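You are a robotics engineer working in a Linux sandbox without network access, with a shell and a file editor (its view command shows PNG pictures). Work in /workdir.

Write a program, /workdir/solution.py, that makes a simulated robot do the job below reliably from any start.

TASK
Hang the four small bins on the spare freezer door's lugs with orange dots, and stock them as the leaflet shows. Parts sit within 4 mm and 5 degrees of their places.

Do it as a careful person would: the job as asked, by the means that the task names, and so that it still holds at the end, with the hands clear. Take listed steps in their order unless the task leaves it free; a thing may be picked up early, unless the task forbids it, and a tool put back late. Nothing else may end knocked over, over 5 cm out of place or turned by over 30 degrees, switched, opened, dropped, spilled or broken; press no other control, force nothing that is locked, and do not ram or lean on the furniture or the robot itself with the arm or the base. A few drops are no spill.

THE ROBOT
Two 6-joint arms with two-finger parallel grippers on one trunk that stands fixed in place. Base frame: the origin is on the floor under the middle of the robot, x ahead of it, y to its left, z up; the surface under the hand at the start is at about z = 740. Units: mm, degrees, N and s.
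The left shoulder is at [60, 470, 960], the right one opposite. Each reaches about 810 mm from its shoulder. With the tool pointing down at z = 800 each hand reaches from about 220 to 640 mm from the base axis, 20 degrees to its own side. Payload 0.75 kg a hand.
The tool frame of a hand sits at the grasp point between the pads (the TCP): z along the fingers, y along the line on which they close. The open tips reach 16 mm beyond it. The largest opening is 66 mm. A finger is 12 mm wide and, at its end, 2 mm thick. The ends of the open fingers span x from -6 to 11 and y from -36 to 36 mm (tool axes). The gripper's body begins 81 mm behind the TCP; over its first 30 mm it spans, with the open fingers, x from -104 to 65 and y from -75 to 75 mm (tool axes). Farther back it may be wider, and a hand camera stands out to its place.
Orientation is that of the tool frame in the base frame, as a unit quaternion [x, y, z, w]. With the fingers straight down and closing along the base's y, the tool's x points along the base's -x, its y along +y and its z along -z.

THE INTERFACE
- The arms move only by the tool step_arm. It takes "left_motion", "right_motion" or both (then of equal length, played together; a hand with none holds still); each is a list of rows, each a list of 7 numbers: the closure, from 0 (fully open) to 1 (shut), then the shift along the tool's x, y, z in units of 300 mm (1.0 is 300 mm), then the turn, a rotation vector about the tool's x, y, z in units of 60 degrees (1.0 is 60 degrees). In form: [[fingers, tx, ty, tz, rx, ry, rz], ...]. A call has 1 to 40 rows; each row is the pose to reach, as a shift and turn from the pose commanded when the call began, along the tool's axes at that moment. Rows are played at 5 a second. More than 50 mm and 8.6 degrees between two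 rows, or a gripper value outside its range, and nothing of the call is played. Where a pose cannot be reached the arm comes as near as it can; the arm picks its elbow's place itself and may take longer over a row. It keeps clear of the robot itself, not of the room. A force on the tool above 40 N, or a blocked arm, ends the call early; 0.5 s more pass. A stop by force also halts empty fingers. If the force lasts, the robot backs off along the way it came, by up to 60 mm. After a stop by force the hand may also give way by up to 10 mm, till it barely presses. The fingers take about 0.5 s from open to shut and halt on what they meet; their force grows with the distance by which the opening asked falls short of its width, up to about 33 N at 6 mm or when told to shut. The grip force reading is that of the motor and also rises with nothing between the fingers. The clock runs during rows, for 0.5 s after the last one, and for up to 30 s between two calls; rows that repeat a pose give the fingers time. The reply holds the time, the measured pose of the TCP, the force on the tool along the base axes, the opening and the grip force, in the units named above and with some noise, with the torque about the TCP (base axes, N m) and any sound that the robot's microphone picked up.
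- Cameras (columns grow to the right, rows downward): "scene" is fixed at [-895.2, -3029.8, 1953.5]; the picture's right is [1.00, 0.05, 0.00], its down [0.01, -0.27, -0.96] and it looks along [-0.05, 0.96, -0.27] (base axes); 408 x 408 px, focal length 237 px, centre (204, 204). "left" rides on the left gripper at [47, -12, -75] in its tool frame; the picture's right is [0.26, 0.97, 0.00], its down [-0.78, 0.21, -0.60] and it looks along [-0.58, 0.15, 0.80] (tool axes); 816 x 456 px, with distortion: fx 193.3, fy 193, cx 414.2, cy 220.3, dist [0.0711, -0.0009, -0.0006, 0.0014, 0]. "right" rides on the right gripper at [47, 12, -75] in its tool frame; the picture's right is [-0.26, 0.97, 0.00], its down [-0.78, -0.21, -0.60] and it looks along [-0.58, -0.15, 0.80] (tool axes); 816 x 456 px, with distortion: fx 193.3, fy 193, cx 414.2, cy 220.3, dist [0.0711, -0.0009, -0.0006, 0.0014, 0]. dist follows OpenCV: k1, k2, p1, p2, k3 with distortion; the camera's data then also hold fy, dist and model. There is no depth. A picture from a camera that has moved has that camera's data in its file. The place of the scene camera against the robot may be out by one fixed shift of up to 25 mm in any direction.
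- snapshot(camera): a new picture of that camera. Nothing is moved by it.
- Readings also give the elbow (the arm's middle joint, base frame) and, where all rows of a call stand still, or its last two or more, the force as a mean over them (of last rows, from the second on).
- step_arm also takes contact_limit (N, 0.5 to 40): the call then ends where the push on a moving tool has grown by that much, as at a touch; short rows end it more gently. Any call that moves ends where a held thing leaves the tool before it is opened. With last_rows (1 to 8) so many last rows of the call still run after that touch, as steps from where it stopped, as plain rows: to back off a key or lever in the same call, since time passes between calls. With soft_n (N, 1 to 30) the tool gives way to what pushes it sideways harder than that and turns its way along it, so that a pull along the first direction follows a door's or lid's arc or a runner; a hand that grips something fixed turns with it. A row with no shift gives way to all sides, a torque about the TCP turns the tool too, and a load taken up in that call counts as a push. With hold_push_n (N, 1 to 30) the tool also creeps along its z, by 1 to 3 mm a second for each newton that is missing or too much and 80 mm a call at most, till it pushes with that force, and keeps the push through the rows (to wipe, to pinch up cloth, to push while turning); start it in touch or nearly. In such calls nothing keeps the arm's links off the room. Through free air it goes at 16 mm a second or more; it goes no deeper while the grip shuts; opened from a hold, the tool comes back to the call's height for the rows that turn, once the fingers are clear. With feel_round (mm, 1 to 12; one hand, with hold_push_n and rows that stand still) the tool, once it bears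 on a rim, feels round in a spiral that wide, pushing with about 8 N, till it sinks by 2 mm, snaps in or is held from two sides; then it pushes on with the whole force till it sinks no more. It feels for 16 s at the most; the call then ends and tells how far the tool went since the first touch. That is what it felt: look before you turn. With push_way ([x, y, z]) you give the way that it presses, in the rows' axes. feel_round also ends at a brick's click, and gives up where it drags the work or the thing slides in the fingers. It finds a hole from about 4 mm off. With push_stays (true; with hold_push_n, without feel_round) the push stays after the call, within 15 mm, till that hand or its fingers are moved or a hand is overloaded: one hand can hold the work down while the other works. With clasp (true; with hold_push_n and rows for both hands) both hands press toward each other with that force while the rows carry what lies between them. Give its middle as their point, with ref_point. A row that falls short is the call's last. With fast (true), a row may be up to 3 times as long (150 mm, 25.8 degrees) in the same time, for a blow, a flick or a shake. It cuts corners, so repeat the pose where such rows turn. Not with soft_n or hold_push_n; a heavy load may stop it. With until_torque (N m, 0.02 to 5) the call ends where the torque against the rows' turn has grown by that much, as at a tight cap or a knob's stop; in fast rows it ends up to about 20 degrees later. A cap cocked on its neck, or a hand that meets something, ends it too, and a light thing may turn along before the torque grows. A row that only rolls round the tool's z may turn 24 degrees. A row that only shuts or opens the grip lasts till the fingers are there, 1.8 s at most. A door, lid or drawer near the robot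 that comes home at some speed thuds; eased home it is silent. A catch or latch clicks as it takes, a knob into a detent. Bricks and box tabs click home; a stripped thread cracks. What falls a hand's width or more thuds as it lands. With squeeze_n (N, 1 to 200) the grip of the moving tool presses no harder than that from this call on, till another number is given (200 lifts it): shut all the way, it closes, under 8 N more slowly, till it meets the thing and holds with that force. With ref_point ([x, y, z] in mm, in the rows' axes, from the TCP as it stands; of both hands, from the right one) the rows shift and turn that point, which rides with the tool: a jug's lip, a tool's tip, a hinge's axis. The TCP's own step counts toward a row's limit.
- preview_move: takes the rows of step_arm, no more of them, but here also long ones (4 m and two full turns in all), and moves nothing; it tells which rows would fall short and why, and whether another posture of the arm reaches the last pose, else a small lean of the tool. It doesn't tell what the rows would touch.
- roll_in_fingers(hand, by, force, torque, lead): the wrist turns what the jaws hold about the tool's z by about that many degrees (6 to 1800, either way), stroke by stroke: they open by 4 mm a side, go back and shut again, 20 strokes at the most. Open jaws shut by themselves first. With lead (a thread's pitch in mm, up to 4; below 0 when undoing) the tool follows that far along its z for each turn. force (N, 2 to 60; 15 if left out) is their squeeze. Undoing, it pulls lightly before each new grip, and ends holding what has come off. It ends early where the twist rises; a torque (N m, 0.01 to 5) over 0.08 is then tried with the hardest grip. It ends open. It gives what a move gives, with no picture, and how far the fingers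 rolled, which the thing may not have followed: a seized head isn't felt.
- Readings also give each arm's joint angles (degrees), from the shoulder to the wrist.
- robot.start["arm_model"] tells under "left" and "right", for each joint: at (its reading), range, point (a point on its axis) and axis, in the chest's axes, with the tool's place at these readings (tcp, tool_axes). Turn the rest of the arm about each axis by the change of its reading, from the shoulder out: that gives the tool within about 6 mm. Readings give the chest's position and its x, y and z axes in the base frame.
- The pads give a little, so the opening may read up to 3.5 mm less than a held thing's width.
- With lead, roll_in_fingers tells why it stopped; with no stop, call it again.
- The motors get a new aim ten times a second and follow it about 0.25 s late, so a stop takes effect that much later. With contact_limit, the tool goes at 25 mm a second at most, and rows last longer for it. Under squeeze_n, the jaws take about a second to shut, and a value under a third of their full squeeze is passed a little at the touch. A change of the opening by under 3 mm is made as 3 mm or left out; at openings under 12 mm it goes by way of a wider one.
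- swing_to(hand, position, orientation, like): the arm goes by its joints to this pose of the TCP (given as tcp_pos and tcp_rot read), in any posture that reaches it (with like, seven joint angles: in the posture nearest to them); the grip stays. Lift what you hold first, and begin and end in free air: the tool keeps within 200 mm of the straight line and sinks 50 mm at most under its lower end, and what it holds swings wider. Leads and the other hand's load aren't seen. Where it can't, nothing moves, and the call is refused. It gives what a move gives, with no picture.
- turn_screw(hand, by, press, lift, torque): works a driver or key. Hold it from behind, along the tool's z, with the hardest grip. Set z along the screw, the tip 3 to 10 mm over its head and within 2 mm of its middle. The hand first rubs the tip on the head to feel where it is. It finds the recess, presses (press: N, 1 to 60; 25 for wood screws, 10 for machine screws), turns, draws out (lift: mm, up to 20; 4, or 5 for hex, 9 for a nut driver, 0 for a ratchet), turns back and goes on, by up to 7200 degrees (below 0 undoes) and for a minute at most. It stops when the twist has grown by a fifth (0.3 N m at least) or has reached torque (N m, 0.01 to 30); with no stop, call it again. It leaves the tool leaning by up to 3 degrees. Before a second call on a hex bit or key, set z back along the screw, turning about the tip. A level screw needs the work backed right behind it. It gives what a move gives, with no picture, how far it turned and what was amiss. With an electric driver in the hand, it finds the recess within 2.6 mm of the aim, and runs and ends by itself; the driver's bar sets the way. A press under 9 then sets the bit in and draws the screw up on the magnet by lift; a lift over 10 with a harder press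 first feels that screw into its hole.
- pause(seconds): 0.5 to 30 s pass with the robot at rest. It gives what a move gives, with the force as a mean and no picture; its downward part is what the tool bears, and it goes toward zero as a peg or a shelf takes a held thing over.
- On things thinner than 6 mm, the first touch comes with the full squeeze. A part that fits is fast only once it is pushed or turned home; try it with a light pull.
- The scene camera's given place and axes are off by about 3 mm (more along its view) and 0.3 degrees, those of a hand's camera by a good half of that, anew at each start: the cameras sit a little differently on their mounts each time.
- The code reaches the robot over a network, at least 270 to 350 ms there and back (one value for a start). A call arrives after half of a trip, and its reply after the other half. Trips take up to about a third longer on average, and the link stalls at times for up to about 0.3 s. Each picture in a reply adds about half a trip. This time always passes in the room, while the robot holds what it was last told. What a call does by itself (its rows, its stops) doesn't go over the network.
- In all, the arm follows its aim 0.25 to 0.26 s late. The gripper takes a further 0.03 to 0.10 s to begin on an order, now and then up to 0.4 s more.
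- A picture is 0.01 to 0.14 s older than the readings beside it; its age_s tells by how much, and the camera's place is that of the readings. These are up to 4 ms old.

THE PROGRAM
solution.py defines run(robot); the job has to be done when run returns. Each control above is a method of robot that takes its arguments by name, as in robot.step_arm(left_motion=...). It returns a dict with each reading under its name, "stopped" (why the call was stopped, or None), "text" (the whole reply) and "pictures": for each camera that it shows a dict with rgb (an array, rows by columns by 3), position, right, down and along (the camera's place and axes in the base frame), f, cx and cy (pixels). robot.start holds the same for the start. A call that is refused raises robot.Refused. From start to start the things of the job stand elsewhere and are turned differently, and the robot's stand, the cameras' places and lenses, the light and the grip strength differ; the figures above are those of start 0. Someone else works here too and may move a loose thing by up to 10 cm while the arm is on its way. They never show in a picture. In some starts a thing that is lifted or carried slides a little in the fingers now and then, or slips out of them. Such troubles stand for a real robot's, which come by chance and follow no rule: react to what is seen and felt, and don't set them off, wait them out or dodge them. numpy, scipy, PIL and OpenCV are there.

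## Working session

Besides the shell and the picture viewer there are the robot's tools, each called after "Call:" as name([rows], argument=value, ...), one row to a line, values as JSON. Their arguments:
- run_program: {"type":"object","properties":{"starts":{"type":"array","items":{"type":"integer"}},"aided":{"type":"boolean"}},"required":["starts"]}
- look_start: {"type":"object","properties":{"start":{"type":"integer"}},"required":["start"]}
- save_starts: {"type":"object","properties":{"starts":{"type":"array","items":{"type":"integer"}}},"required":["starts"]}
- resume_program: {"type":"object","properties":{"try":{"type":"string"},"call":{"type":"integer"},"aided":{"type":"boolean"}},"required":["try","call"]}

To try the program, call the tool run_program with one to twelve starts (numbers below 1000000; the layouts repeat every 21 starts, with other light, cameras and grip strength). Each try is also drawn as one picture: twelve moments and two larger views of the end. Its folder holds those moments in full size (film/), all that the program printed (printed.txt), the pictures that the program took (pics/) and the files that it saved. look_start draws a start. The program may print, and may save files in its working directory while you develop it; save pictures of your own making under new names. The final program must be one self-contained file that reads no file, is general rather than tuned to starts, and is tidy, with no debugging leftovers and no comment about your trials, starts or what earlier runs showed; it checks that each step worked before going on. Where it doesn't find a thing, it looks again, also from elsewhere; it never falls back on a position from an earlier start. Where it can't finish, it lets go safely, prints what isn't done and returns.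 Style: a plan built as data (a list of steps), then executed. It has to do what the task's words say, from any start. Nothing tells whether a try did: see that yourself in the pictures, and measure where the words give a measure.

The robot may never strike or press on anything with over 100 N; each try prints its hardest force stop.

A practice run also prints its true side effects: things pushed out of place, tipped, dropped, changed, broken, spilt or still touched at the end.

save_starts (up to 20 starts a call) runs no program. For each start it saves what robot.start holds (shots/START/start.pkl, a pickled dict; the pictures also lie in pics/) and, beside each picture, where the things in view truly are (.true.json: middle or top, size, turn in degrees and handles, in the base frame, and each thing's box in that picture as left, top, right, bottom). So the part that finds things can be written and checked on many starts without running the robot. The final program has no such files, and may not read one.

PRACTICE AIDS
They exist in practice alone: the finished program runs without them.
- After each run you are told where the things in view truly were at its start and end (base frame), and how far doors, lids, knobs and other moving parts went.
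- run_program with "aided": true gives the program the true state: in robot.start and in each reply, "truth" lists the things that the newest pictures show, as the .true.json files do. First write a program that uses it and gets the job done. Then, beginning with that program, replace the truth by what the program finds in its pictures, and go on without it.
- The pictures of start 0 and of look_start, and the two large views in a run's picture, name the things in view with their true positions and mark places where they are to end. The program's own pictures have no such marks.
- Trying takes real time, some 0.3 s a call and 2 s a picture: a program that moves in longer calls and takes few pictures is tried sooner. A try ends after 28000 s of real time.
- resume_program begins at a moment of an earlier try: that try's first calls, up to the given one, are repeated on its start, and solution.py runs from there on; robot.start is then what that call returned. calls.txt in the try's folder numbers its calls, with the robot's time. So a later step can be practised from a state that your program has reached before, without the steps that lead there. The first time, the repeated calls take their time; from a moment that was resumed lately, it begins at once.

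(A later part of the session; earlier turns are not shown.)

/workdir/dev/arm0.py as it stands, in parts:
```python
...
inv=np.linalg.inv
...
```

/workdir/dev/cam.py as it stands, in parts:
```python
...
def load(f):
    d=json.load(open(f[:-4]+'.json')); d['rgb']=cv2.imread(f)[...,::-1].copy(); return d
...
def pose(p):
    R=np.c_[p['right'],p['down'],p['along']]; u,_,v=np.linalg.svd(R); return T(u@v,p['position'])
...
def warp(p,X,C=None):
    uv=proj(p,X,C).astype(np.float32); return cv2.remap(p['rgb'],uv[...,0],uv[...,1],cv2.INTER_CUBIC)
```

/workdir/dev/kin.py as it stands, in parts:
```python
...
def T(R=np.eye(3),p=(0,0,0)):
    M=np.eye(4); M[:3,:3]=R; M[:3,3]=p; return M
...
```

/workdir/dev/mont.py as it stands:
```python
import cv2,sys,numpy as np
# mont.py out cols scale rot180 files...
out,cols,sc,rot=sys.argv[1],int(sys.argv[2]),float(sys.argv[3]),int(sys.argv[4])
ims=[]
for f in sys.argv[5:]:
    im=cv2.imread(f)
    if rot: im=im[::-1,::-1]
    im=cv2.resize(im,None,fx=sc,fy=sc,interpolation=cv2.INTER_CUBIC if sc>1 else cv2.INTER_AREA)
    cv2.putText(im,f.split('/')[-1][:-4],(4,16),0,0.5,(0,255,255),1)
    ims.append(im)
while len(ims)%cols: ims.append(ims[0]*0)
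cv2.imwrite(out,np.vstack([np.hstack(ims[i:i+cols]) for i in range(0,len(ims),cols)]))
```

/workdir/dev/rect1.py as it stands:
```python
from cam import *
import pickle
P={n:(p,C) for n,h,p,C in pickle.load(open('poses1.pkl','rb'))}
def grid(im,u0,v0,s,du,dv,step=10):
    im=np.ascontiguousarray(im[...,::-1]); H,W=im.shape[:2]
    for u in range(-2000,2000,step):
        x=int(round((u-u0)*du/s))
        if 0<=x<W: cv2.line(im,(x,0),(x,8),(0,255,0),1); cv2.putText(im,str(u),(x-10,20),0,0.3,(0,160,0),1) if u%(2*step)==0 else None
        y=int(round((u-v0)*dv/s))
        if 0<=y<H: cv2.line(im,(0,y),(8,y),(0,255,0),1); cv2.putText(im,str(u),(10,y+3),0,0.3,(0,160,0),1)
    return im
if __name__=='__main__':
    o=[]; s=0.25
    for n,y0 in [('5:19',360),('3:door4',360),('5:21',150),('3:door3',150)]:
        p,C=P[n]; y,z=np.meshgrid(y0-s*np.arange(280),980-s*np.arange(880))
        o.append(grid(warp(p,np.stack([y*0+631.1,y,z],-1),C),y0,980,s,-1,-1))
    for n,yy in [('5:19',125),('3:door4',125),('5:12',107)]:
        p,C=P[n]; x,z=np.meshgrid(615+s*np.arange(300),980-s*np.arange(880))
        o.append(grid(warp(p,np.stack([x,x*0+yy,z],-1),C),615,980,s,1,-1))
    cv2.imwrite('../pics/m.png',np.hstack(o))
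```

```bash
cd /workdir; head -22 runs/007_start1/printed.txt | cut -c1-200; P=runs/007_start1/pics; python3 dev/mont.py pics/m.png 2 1 1 $(ls $P/*_left.png | tail -14 | sed -n '2p;3p;4p;6p;7p;9p;10p;14p')
```

```text
still 3.8 [ 0.33  0.47 -0.12  0.35  0.87  0.16] [-3.4 -1.  -4.9] [0.27 1.06 0.21]
still 4.9 [ 0.23  0.57 -0.12  0.35  0.87  0.16] [-3.5 -0.8 -5.2] [0.29 1.21 0.23]
still 6.0 [ 0.23  0.57 -0.12  0.35  0.87  0.16] [-3.3 -0.9 -5.3] [0.29 1.21 0.23]
still 7.0 [ 0.23  0.57 -0.12  0.35  0.87  0.16] [-3.4 -0.8 -5.6] [0.29 1.21 0.23]
still 8.1 [ 0.23  0.57 -0.12  0.35  0.77  0.16] [-3.5 -0.6 -5.8] [0.31 1.31 0.22]
still 9.1 [ 0.23  0.57 -0.02  0.35  0.77  0.16] [-3.6 -0.5 -6. ] [0.42 1.29 0.25]
y.3 10.2 [ 0.27  0.59 -0.06  0.2   0.79  0.23] [-3.7 -0.4 -6.2] [0.42 1.29 0.25]
y.3 11.2 [ 0.31  0.62 -0.09  0.25  0.81  0.11] [-3.7 -0.3 -6.4] [ 0.35  1.16 -0.01]
y.3 12.3 [ 0.35  0.64 -0.12  0.2   0.83  0.19] [-3.8 -0.2 -6.5] [ 0.35  1.16 -0.01]
y.3 13.3 [ 0.39  0.66 -0.16  0.15  0.85  0.27] [-3.7  0.1 -6.7] [0.49 1.28 0.04]
y.3 14.4 [ 0.43  0.68 -0.19  0.1   0.87  0.25] [-3.8  0.2 -6.9] [0.49 1.28 0.04]
y.3 15.4 [ 0.37  0.7   0.27 -0.25 -0.02  0.33] [-3.4  0.6 -7.9] [ 0.32  0.8  -0.12]
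y.3 16.7 [ 0.4   0.82  0.24 -0.31  0.    0.4 ] [-3.5  0.7 -8.1] [ 0.32  0.8  -0.12]
y.3 17.7 [ 0.34  0.84  0.21 -0.36  0.02  0.48] [-3.5  0.9 -8.2] [ 0.46  0.92 -0.07]
y.3 18.8 [ 0.38  0.87  0.17 -0.41  0.04  0.56] [-3.6  1.6 -8.4] [ 0.46  0.92 -0.07]
y.3 19.9 [ 0.32  0.89  0.14 -0.46  0.06  0.64] [-3.6  1.7 -8.5] [ 0.46  0.92 -0.07]
y-1 21.0 [ 0.19  0.82  0.35 -0.19  0.1   0.28] [-4.   2.  -8.9] [ 0.49  1.14 -0.08]
y-1 22.1 [ 0.06  0.74  0.46  0.18  0.23 -0.28] [-4.3  2.  -9. ] [ 0.6   1.12 -0.05]
y-1 23.1 [-0.07  0.67  0.58  0.25  0.17 -0.44] [-4.2  2.1 -9. ] [ 0.53  1.13 -0.19]
y-1 24.2 [-0.2   0.6   0.69  0.42  0.21 -0.7 ] [-4.4  2.3 -9.2] [ 0.77  1.23 -0.11]
y-1 25.2 [-0.32  0.53  0.7   0.39  0.15 -0.66] [-4.2  2.4 -9.1] [ 0.63  1.26 -0.04]
y-1 26.3 [-0.45  0.46  0.82  0.45  0.19 -0.71] [-4.1  2.5 -9. ] [0.59 1.26 0.07]
```

View /workdir/pics/m.png

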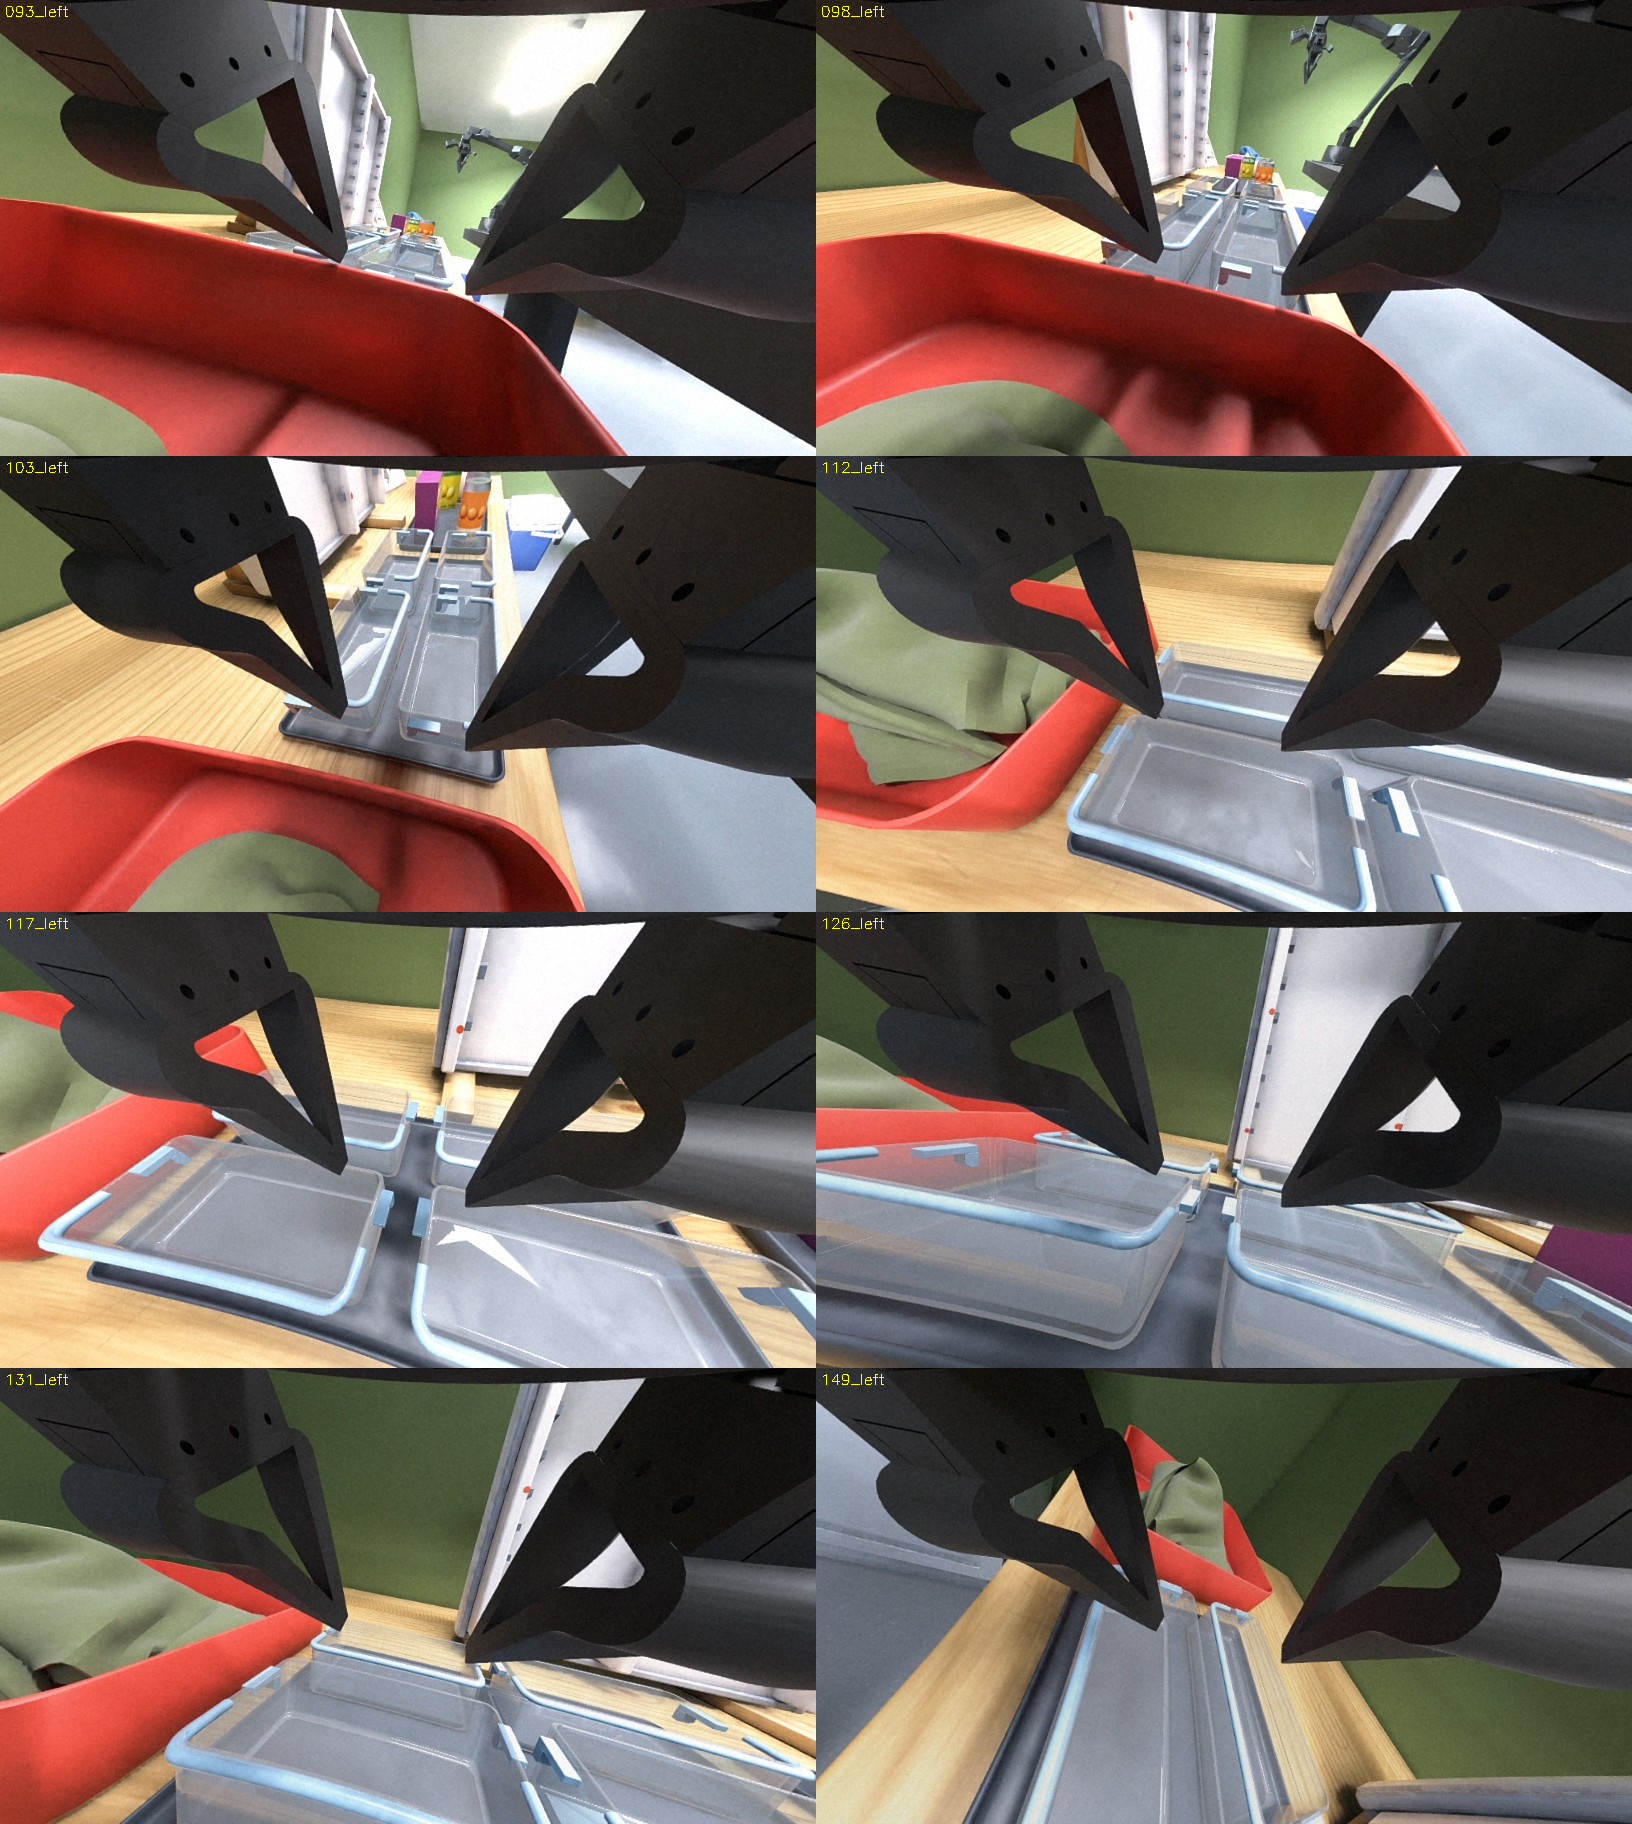

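```bash
cd /workdir; python3 -c "
import pickle,cv2,numpy as np
l=pickle.load(open('runs/007_start1/log.pkl','rb'))
for r,s in l: print(r['left_tcp_pos'],r['left_joint angles'],r['stopped'],[k for k in r if 'short' in k or 'reach' in k])
print(l[-1][0]['text'][-400:])
a=l[8][1]['pictures']['left']['rgb'][::-1,::-1][200:360,0:200]
b=l[9][1]['pictures']['left']['rgb'][::-1,::-1][290:450,450:650]
c=l[6][1]['pictures']['left']['rgb'][::-1,::-1][260:420,300:500]
d=l[6][1]['pictures']['left']['rgb'][::-1,::-1][290:450,616:816]
f=lambda x:cv2.resize(x[...,::-1],None,fx=4,fy=4,interpolation=cv2.INTER_CUBIC)
cv2.imwrite('pics/m.png',np.vstack([np.hstack([f(a),f(b)]),np.hstack([f(c),f(d)])]))
"
```

```text
[419.6, 558.0, 856.3] [-36.0, 16.9, 0.0, 123.7, 59.2, 55.0, -128.8] None []
[398.2, 599.0, 838.0] [-39.8, 35.2, 0.0, 97.8, 36.1, 85.6, -145.1] None []
[427.3, 592.2, 845.5] [-31.1, 27.3, 0.0, 99.7, 26.6, 71.8, -133.2] None []
[426.6, 561.5, 856.2] [-14.0, 15.5, 0.0, 110.8, -0.2, 54.1, -104.0] None []
[417.7, 542.4, 855.9] [-11.5, 13.6, 0.0, 113.8, 0.1, 53.3, -11.3] None []
[417.2, 452.5, 875.5] [2.8, 10.2, 0.0, 114.2, 0.1, 56.2, 2.9] None []
[418.6, 346.8, 855.8] [18.9, 15.8, 0.0, 110.4, 0.0, 54.4, 18.9] None []
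[417.8, 348.8, 855.1] [23.8, 6.2, 0.0, 129.5, -24.6, 23.9, 44.6] None []
[388.5, 347.5, 840.9] [33.1, 6.2, 0.0, 147.5, -118.7, 26.0, 146.1] None []
[389.5, 450.9, 879.2] [5.3, -8.7, 0.0, 149.4, -89.8, 3.3, 94.2] None ['left hand out of reach, approached as far as the arm can']
[389.1, 455.2, 878.4] [4.1, -8.7, 0.0, 149.6, -95.5, 2.5, 98.7] None ['left hand out of reach, approached as far as the arm can']
[406.6, 454.0, 850.7] [4.0, 0.3, 0.0, 147.2, -159.0, 6.6, 161.9] None []
[394.1, 455.3, 868.1] [3.9, -5.6, 0.0, 148.1, -93.6, 2.3, 173.2] None ['left hand out of reach, approached as far as the arm can']
[404.9, 459.5, 872.1] [6.7, -4.3, 0.0, 147.1, -104.2, 8.8, 176.1] None ['left hand out of reach, approached as far as the arm can']
003, 1.0, -0.002, -0.007]
right_wrist_force: [0.3, 0.4, -0.8]
right_moment: [0.0, 0.0, 0.02]
right_grip_width: 66.1
right_gripper_force: 0.0
right_joint angles: [0.2, -19.1, 0.0, 91.1, -0.2, 108.9, -0.2]
right_elbow: [18.0, -470.0, 1263.0]
left joints allow a turn about the tool's z of: [350.0, 0.0]
chest position: [-0.1, -0.1, 960.0]
chest axes: [[1.0, 0.0, 0.0], [0.0, 1.0, 0.0], [0.0, 0.0, 1.0]]
```

View /workdir/pics/m.png

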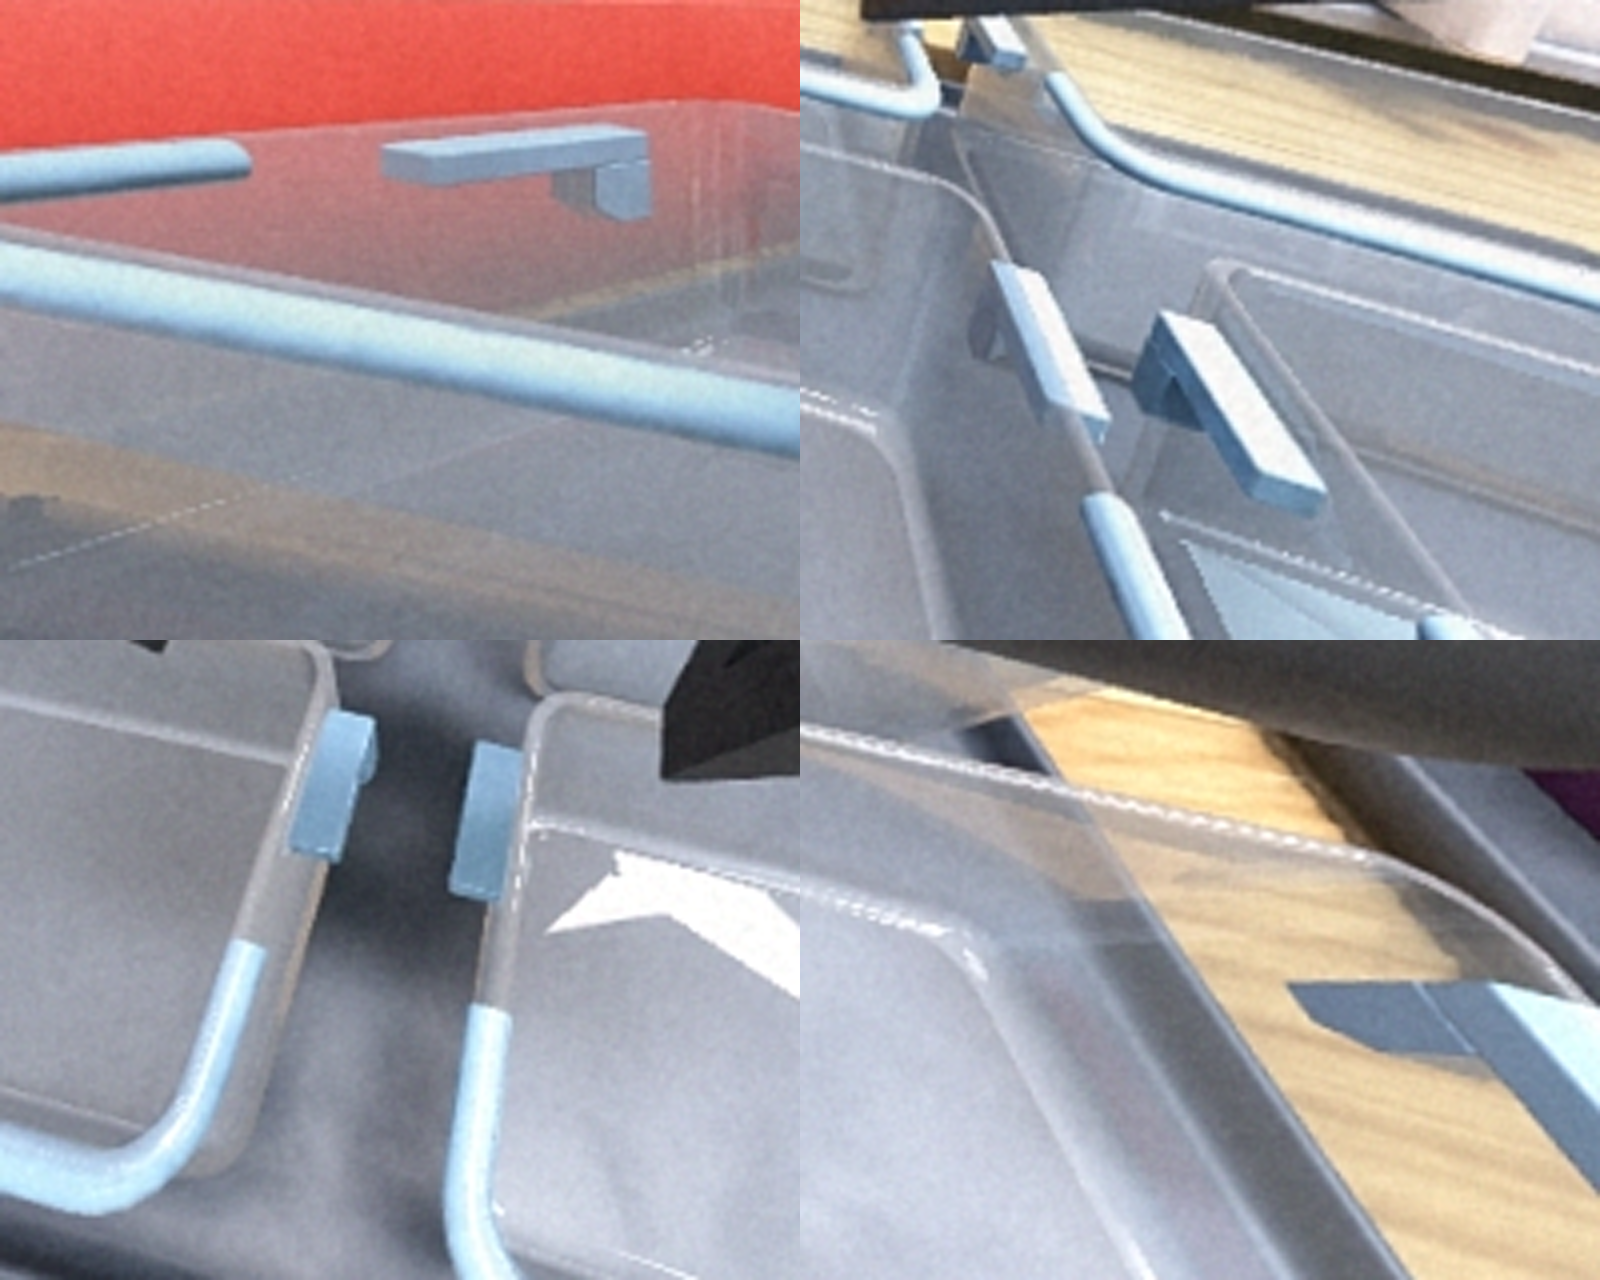

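```bash
cd /workdir/dev; cat > fing.py <<'EOF'
from rect1 import *
import pickle
o=[]
for s in (1,5):
    st=pickle.load(open(f'../shots/{s}/start.pkl','rb'))
    h='left'; p=st['pictures'][h]; M=T(Rot.from_quat(st[h+'_tcp_rot']).as_matrix(),st[h+'_tcp_pos']); C=np.linalg.inv(M)@pose(p)
    p=dict(p,rgb=(255*(p['rgb']/255.)**0.5).astype(np.uint8))
    for y in (33,-33):
        x,z=np.meshgrid(50-0.2*np.arange(450),25-0.2*np.arange(600))
        o.append(grid(warp(p,np.stack([x,x*0+y,z],-1),C),50,25,0.2,-1,-1))
cv2.imwrite('../pics/m.png',np.hstack(o))
EOF
python3 fing.py
```

```text
(no output)
```

View /workdir/pics/m.png

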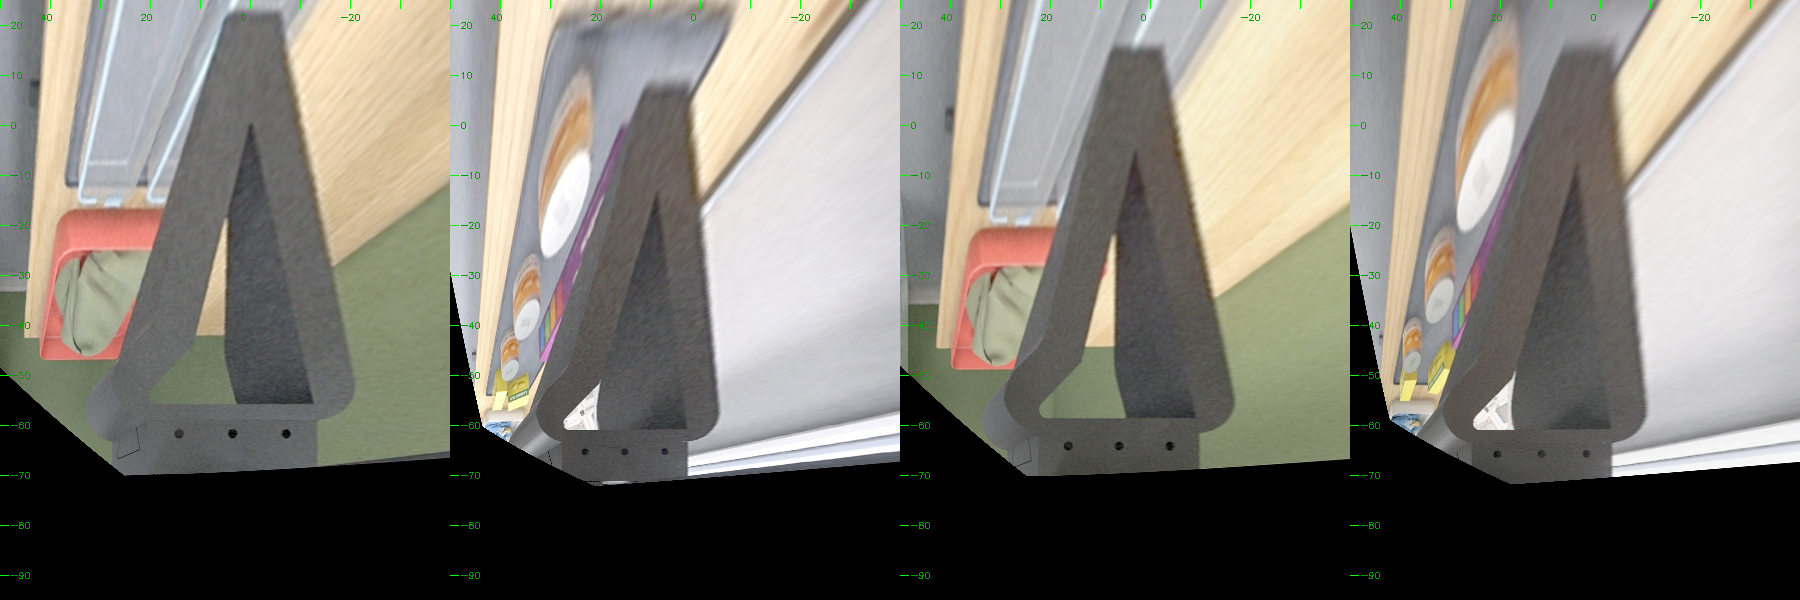

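```bash
mkdir -p /workdir/src; cd /workdir/src; cat > a_geo.py <<'EOF'
import itertools

import cv2
import numpy as np
from scipy.spatial.transform import Rotation

inv = np.linalg.inv
norm = np.linalg.norm


# ---------------------------------------------------------------- geometry

def shift(*xyz):
    """Pose that only moves, by x, y, z."""
    pose = np.eye(4)
    pose[:3, 3] = np.ravel(xyz)
    return pose


def turn(axis, degrees):
    """Pose that only turns about the axis 'x', 'y' or 'z'."""
    k = "xyz".index(axis)
    i, j = (k + 1) % 3, (k + 2) % 3
    c, s = np.cos(np.radians(degrees)), np.sin(np.radians(degrees))
    pose = np.eye(4)
    pose[i, i], pose[i, j], pose[j, i], pose[j, j] = c, -s, s, c
    return pose


def twist(six):
    """Pose from a shift in mm and a rotation vector in degrees."""
    pose = shift(six[:3])
    pose[:3, :3] = cv2.Rodrigues(np.radians(np.asarray(six[3:6], float)))[0]
    return pose


def untwist(pose):
    return np.r_[pose[:3, 3], Rotation.from_matrix(pose[:3, :3]).as_rotvec(degrees=True)]


def apply(pose, points):
    return np.asarray(points, float) @ pose[:3, :3].T + pose[:3, 3]


def unit(vectors):
    return vectors / np.maximum(norm(vectors, axis=-1, keepdims=True), 1e-9)


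def aim(position, heading, pitch, roll=0.0):
    """Tool pose; pitch 0 points down, pitch 90 points level along the heading."""
    return shift(position) @ turn("z", heading) @ turn("y", 180 - pitch) @ turn("z", roll)


def heading_of(pose):
    return np.degrees(np.arctan2(pose[1, 0], pose[0, 0]))


def tilt_of(pose):
    return np.degrees(np.arccos(np.clip(pose[2, 2], -1, 1)))


def between(a, b, share):
    return a @ twist(untwist(inv(a) @ b) * share)


# -------------------------------------------------------------- kinematics

SHOULDER = {"left": np.array([60.0, 470, 960]), "right": np.array([60.0, -470, 960])}
MIRROR = {"left": -1, "right": 1}
JOINT_AXES = "zyyzyz"
LINKS = [(0, 0, 0), (0, 0, 0), (60, 0, 300), (0, 0, 200), (0, 0, 100), (0, 0, 105)]
WRIST_TO_TCP = 200.0
JOINT_LOW = np.array([-170, -100, 22, -170, 11, -170])
JOINT_HIGH = np.array([170, 67, 172, 170, 122, 170])


def chain(hand, joints):
    """Frames of the six joints and of the tool."""
    pose, frames = shift(SHOULDER[hand]), []
    for axis, link, angle in zip(JOINT_AXES, LINKS, joints):
        pose = pose @ shift(link) @ turn(axis, angle * MIRROR[hand] if axis == "z" else angle)
        frames.append(pose)
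    return frames + [pose @ shift(0, 0, WRIST_TO_TCP - LINKS[5][2])]


def forward(hand, joints):
    return chain(hand, joints)[-1]


def inverse(hand, pose):
    """Joint angles for a tool pose, with elbow up and wrist unflipped; None if out of reach."""
    wrist = pose[:3, 3] - WRIST_TO_TCP * pose[:3, 2] - SHOULDER[hand]
    upper, fore, knee = np.hypot(60, 300), 300.0, np.arctan2(60, 300)
    cosine = (wrist @ wrist - upper ** 2 - fore ** 2) / (2 * upper * fore)
    if abs(cosine) > 1:
        return None
    bend = np.arccos(cosine)
    yaw = np.arctan2(wrist[1], wrist[0])
    lean = (np.arctan2(np.hypot(*wrist[:2]), wrist[2]) - knee
            - np.arctan2(fore * np.sin(bend), upper + fore * np.cos(bend)))
    rest = (turn("z", np.degrees(yaw)) @ turn("y", np.degrees(lean + bend + knee))).T @ pose
    side = MIRROR[hand]
    return np.degrees([side * yaw, lean, bend + knee, side * np.arctan2(rest[1, 2], rest[0, 2]),
                       np.arccos(np.clip(rest[2, 2], -1, 1)),
                       side * np.arctan2(rest[2, 1], -rest[2, 0])])


def joint_room(joints):
    """Degrees left to the nearest joint limit; negative beyond one."""
    return -99.0 if joints is None else min((joints - JOINT_LOW).min(), (JOINT_HIGH - joints).min())
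EOF
cat > ../dev/build.py <<'EOF'
import sys,re
out=[]
for f in sys.argv[1:]:
    t=open(f).read()
    t=re.sub(r'^from [a-z]_\w+ import \*\n\n*','',t,flags=re.M)
    out.append(t.strip('\n'))
open('/workdir/solution.py','w').write('\n\n\n'.join(out)+'\n')
EOF
cat > ../dev/ex2.py <<'EOF'
import pickle
def run(robot):
    log=[]; rng=np.random.default_rng(1)
    for h in ('left','right'):
        cmd=forward(h,np.delete(robot.start[h+'_joint angles'],2)); home=cmd
        robot.swing_to(hand=h,position=cmd[:3,3].tolist(),orientation=Rotation.from_matrix(cmd[:3,:3]).as_quat().tolist())
        qc=inverse(h,cmd); sg=1 if h=='left' else -1
        def go(M,g):
            nonlocal cmd,qc
            q=inverse(h,M); n=int(max(2,np.ceil(np.abs(q-qc).max()/3.5)))
            Ms=[forward(h,qc+(q-qc)*k/n) for k in range(1,n+1)]
            while Ms:
                part,Ms=Ms[:38],Ms[38:]
                r=robot.step_arm(**{h+'_motion':[[g]+(untwist(inv(cmd)@m)/[300,300,300,60,60,60]).tolist() for m in part+[part[-1]]]}); cmd=part[-1]
                if r['stopped']: print(r['stopped'])
            qc=q; return r
        k=0
        while k<26:
            if h=='left': p=np.array([rng.uniform(380,520),rng.uniform(-50,330),rng.uniform(930,1120)])
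            else: p=np.array([rng.uniform(380,520),rng.uniform(-220,60),rng.uniform(930,1120)])
            hd=np.degrees(np.arctan2(116-p[1],680-p[0]))+rng.uniform(-30,30)
            M=aim(p,hd,rng.uniform(15,70),rng.uniform(-25,25)); q=inverse(h,M)
            if joint_room(q)<3: continue
            path=[forward(h,qc+(q-qc)*t)[:3,3] for t in np.linspace(0,1,20)]
            if max(x[0] for x in path)>530 or min(x[2] for x in path)<920: continue
            r=go(M,[0,0.3,0.6,1][k%4]); k+=1
            log.append((h,q,r,robot.snapshot(camera=h)))
        go(aim((300,sg*400,1150),0,0),0)
    pickle.dump((robot.start,log),open('log.pkl','wb'))
EOF
python3 ../dev/build.py a_geo.py ../dev/ex2.py
```

```text
(no output)
```

Call:
run_program(starts=[1,7,10], aided=true)

```text
start 1: the program ran to its end; ended at 299 s after 109 calls; force stops 0; side effects: none; picture: runs/008_start1/film.png
truly, at the start (base frame, mm): small door bin middle [397.0, 451.0, 774.0], turned -90.0 degrees; small door bin middle [397.0, 239.0, 774.0], turned -90.0 degrees; small door bin middle [503.0, 451.0, 774.0], turned -90.0 degrees; small door bin middle [503.0, 239.0, 774.0], turned -90.0 degrees; peach nectar can middle [399.0, 35.0, 793.0], turned -110.0 degrees; peach nectar can middle [399.0, -49.0, 793.0], turned -85.0 degrees; peach nectar can middle [399.0, -133.0, 793.0], turned -60.0 degrees; lemon ice carton middle [399.0, -233.0, 790.0], turned -87.0 degrees; lemon ice carton middle [484.0, -243.0, 790.0], turned 25.0 degrees; freeze pop box middle [499.0, -35.0, 793.0], turned -88.0 degrees; blue t-shirt middle [490.0, -495.0, 779.0], its own corners (two of the hem, then the upper outer ends) [[409.0, -490.0, 746.0], [485.0, -472.0, 745.0],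 [506.0, -593.0, 745.0], [429.0, -422.0, 747.0]], the middle of its top edge [582.0, -548.0, 746.0], 17% lying open; white tub middle [481.0, -505.0, 777.0], turned -90.0 degrees; spare freezer door middle [685.0, 116.0, 981.0], turned -90.0 degrees
truly, at the end (base frame, mm): small door bin middle [397.0, 451.0, 774.0], turned -90.0 degrees; small door bin middle [397.0, 239.0, 774.0], turned -90.0 degrees; small door bin middle [503.0, 451.0, 774.0], turned -90.0 degrees; small door bin middle [503.0, 239.0, 774.0], turned -90.0 degrees; peach nectar can middle [399.0, 35.0, 793.0], turned -110.0 degrees; peach nectar can middle [399.0, -49.0, 793.0], turned -85.0 degrees; peach nectar can middle [399.0, -133.0, 793.0], turned -60.0 degrees; lemon ice carton middle [399.0, -233.0, 790.0], turned -87.0 degrees; lemon ice carton middle [484.0, -243.0, 790.0], turned 25.0 degrees; freeze pop box middle [499.0, -35.0, 793.0], turned -88.0 degrees; blue t-shirt middle [490.0, -495.0, 779.0], its own corners (two of the hem, then the upper outer ends) [[409.0, -490.0, 746.0], [485.0, -472.0, 745.0], [506.0, -593.0, 745.0], [429.0, -422.0, 747.0]], the middle of its top edge [582.0, -548.0, 746.0], 17% lying open; bin tray middle [451.0, 345.0, 747.0], turned -90.0 degrees; white tub middle [481.0, -505.0, 777.0], turned -90.0 degrees

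start 7: the program ran to its end; ended at 299 s after 109 calls; force stops 0; side effects: none; picture: runs/008_start7/film.png
truly, at the start (base frame, mm): small door bin middle [390.0, 439.0, 774.0], turned -89.0 degrees; small door bin middle [393.0, 227.0, 774.0], turned -89.0 degrees; small door bin middle [496.0, 441.0, 774.0], turned -89.0 degrees; small door bin middle [499.0, 229.0, 774.0], turned -89.0 degrees; peach nectar can middle [399.0, 35.0, 793.0], turned -110.0 degrees; peach nectar can middle [399.0, -49.0, 793.0], turned -85.0 degrees; peach nectar can middle [601.0, -211.0, 789.0], turned -89.0 degrees; lemon ice carton middle [398.0, -218.0, 790.0], turned 160.0 degrees; lemon ice carton middle [488.0, -199.0, 790.0], turned 98.0 degrees; freeze pop box middle [499.0, -35.0, 793.0], turned -88.0 degrees; blue t-shirt middle [490.0, -495.0, 779.0], its own corners (two of the hem, then the upper outer ends) [[409.0, -490.0, 746.0], [485.0, -472.0, 745.0], [506.0, -593.0, 745.0], [429.0, -422.0, 747.0]], the middle of its top edge [582.0, -548.0, 746.0], 17% lying open; white tub middle [481.0, -505.0, 777.0], turned -90.0 degrees
truly, at the end (base frame, mm): small door bin middle [393.0, 227.0, 774.0], turned -89.0 degrees; small door bin middle [496.0, 441.0, 774.0], turned -89.0 degrees; small door bin middle [499.0, 229.0, 774.0], turned -89.0 degrees; peach nectar can middle [399.0, 35.0, 793.0], turned -110.0 degrees; peach nectar can middle [399.0, -49.0, 793.0], turned -85.0 degrees; peach nectar can middle [601.0, -211.0, 789.0], turned -89.0 degrees; lemon ice carton middle [398.0, -218.0, 790.0], turned 160.0 degrees; lemon ice carton middle [488.0, -199.0, 790.0], turned 98.0 degrees; freeze pop box middle [499.0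, -35.0, 793.0], turned -88.0 degrees; blue t-shirt middle [490.0, -495.0, 779.0], its own corners (two of the hem, then the upper outer ends) [[409.0, -490.0, 746.0], [485.0, -472.0, 745.0], [506.0, -593.0, 745.0], [429.0, -422.0, 747.0]], the middle of its top edge [582.0, -548.0, 746.0], 17% lying open; bin tray middle [445.0, 334.0, 747.0], turned -89.0 degrees; white tub middle [481.0, -505.0, 777.0], turned -90.0 degrees

start 10: the program ran to its end; ended at 304 s after 109 calls; force stops 0; side effects: none; picture: runs/008_start10/film.png
truly, at the start (base frame, mm): small door bin middle [397.0, 501.0, 774.0], turned -90.0 degrees; small door bin middle [397.0, 289.0, 774.0], turned -90.0 degrees; small door bin middle [503.0, 501.0, 774.0], turned -90.0 degrees; small door bin middle [503.0, 289.0, 774.0], turned -90.0 degrees; peach nectar can middle [399.0, 85.0, 793.0], turned -110.0 degrees; peach nectar can middle [399.0, 1.0, 793.0], turned -85.0 degrees; peach nectar can middle [522.0, -121.0, 793.0], turned 84.0 degrees; lemon ice carton middle [399.0, -183.0, 790.0], turned -87.0 degrees; lemon ice carton middle [393.0, -264.0, 786.0], turned -4.0 degrees; freeze pop box middle [499.0, 15.0, 793.0], turned -88.0 degrees; blue t-shirt middle [490.0, -445.0, 779.0], its own corners (two of the hem, then the upper outer ends) [[409.0, -440.0, 746.0], [485.0, -422.0, 745.0], [506.0, -543.0, 745.0], [429.0, -372.0, 747.0]], the middle of its top edge [582.0, -498.0, 746.0], 17% lying open; white tub middle [481.0, -455.0, 777.0], turned -90.0 degrees
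truly, at the end (base frame, mm): small door bin middle [397.0, 501.0, 774.0], turned -90.0 degrees; small door bin middle [397.0, 289.0, 774.0], turned -90.0 degrees; small door bin middle [503.0, 501.0, 774.0], turned -90.0 degrees; small door bin middle [503.0, 289.0, 774.0], turned -90.0 degrees; peach nectar can middle [399.0, 85.0, 793.0], turned -110.0 degrees; peach nectar can middle [399.0, 1.0, 793.0], turned -85.0 degrees; peach nectar can middle [522.0, -121.0, 793.0], turned 84.0 degrees; lemon ice carton middle [399.0, -183.0, 790.0], turned -87.0 degrees; lemon ice carton middle [393.0, -264.0, 786.0], turned -4.0 degrees; freeze pop box middle [499.0, 15.0, 793.0], turned -88.0 degrees; blue t-shirt middle [490.0, -445.0, 779.0], its own corners (two of the hem, then the upper outer ends) [[409.0, -440.0, 746.0], [485.0, -422.0, 745.0], [506.0, -543.0, 745.0], [429.0, -372.0, 747.0]], the middle of its top edge [582.0, -498.0, 746.0], 17% lying open; white tub middle [481.0, -455.0, 777.0], turned -90.0 degrees; bin tray middle [451.0, 395.0, 747.0], turned -90.0 degrees
```

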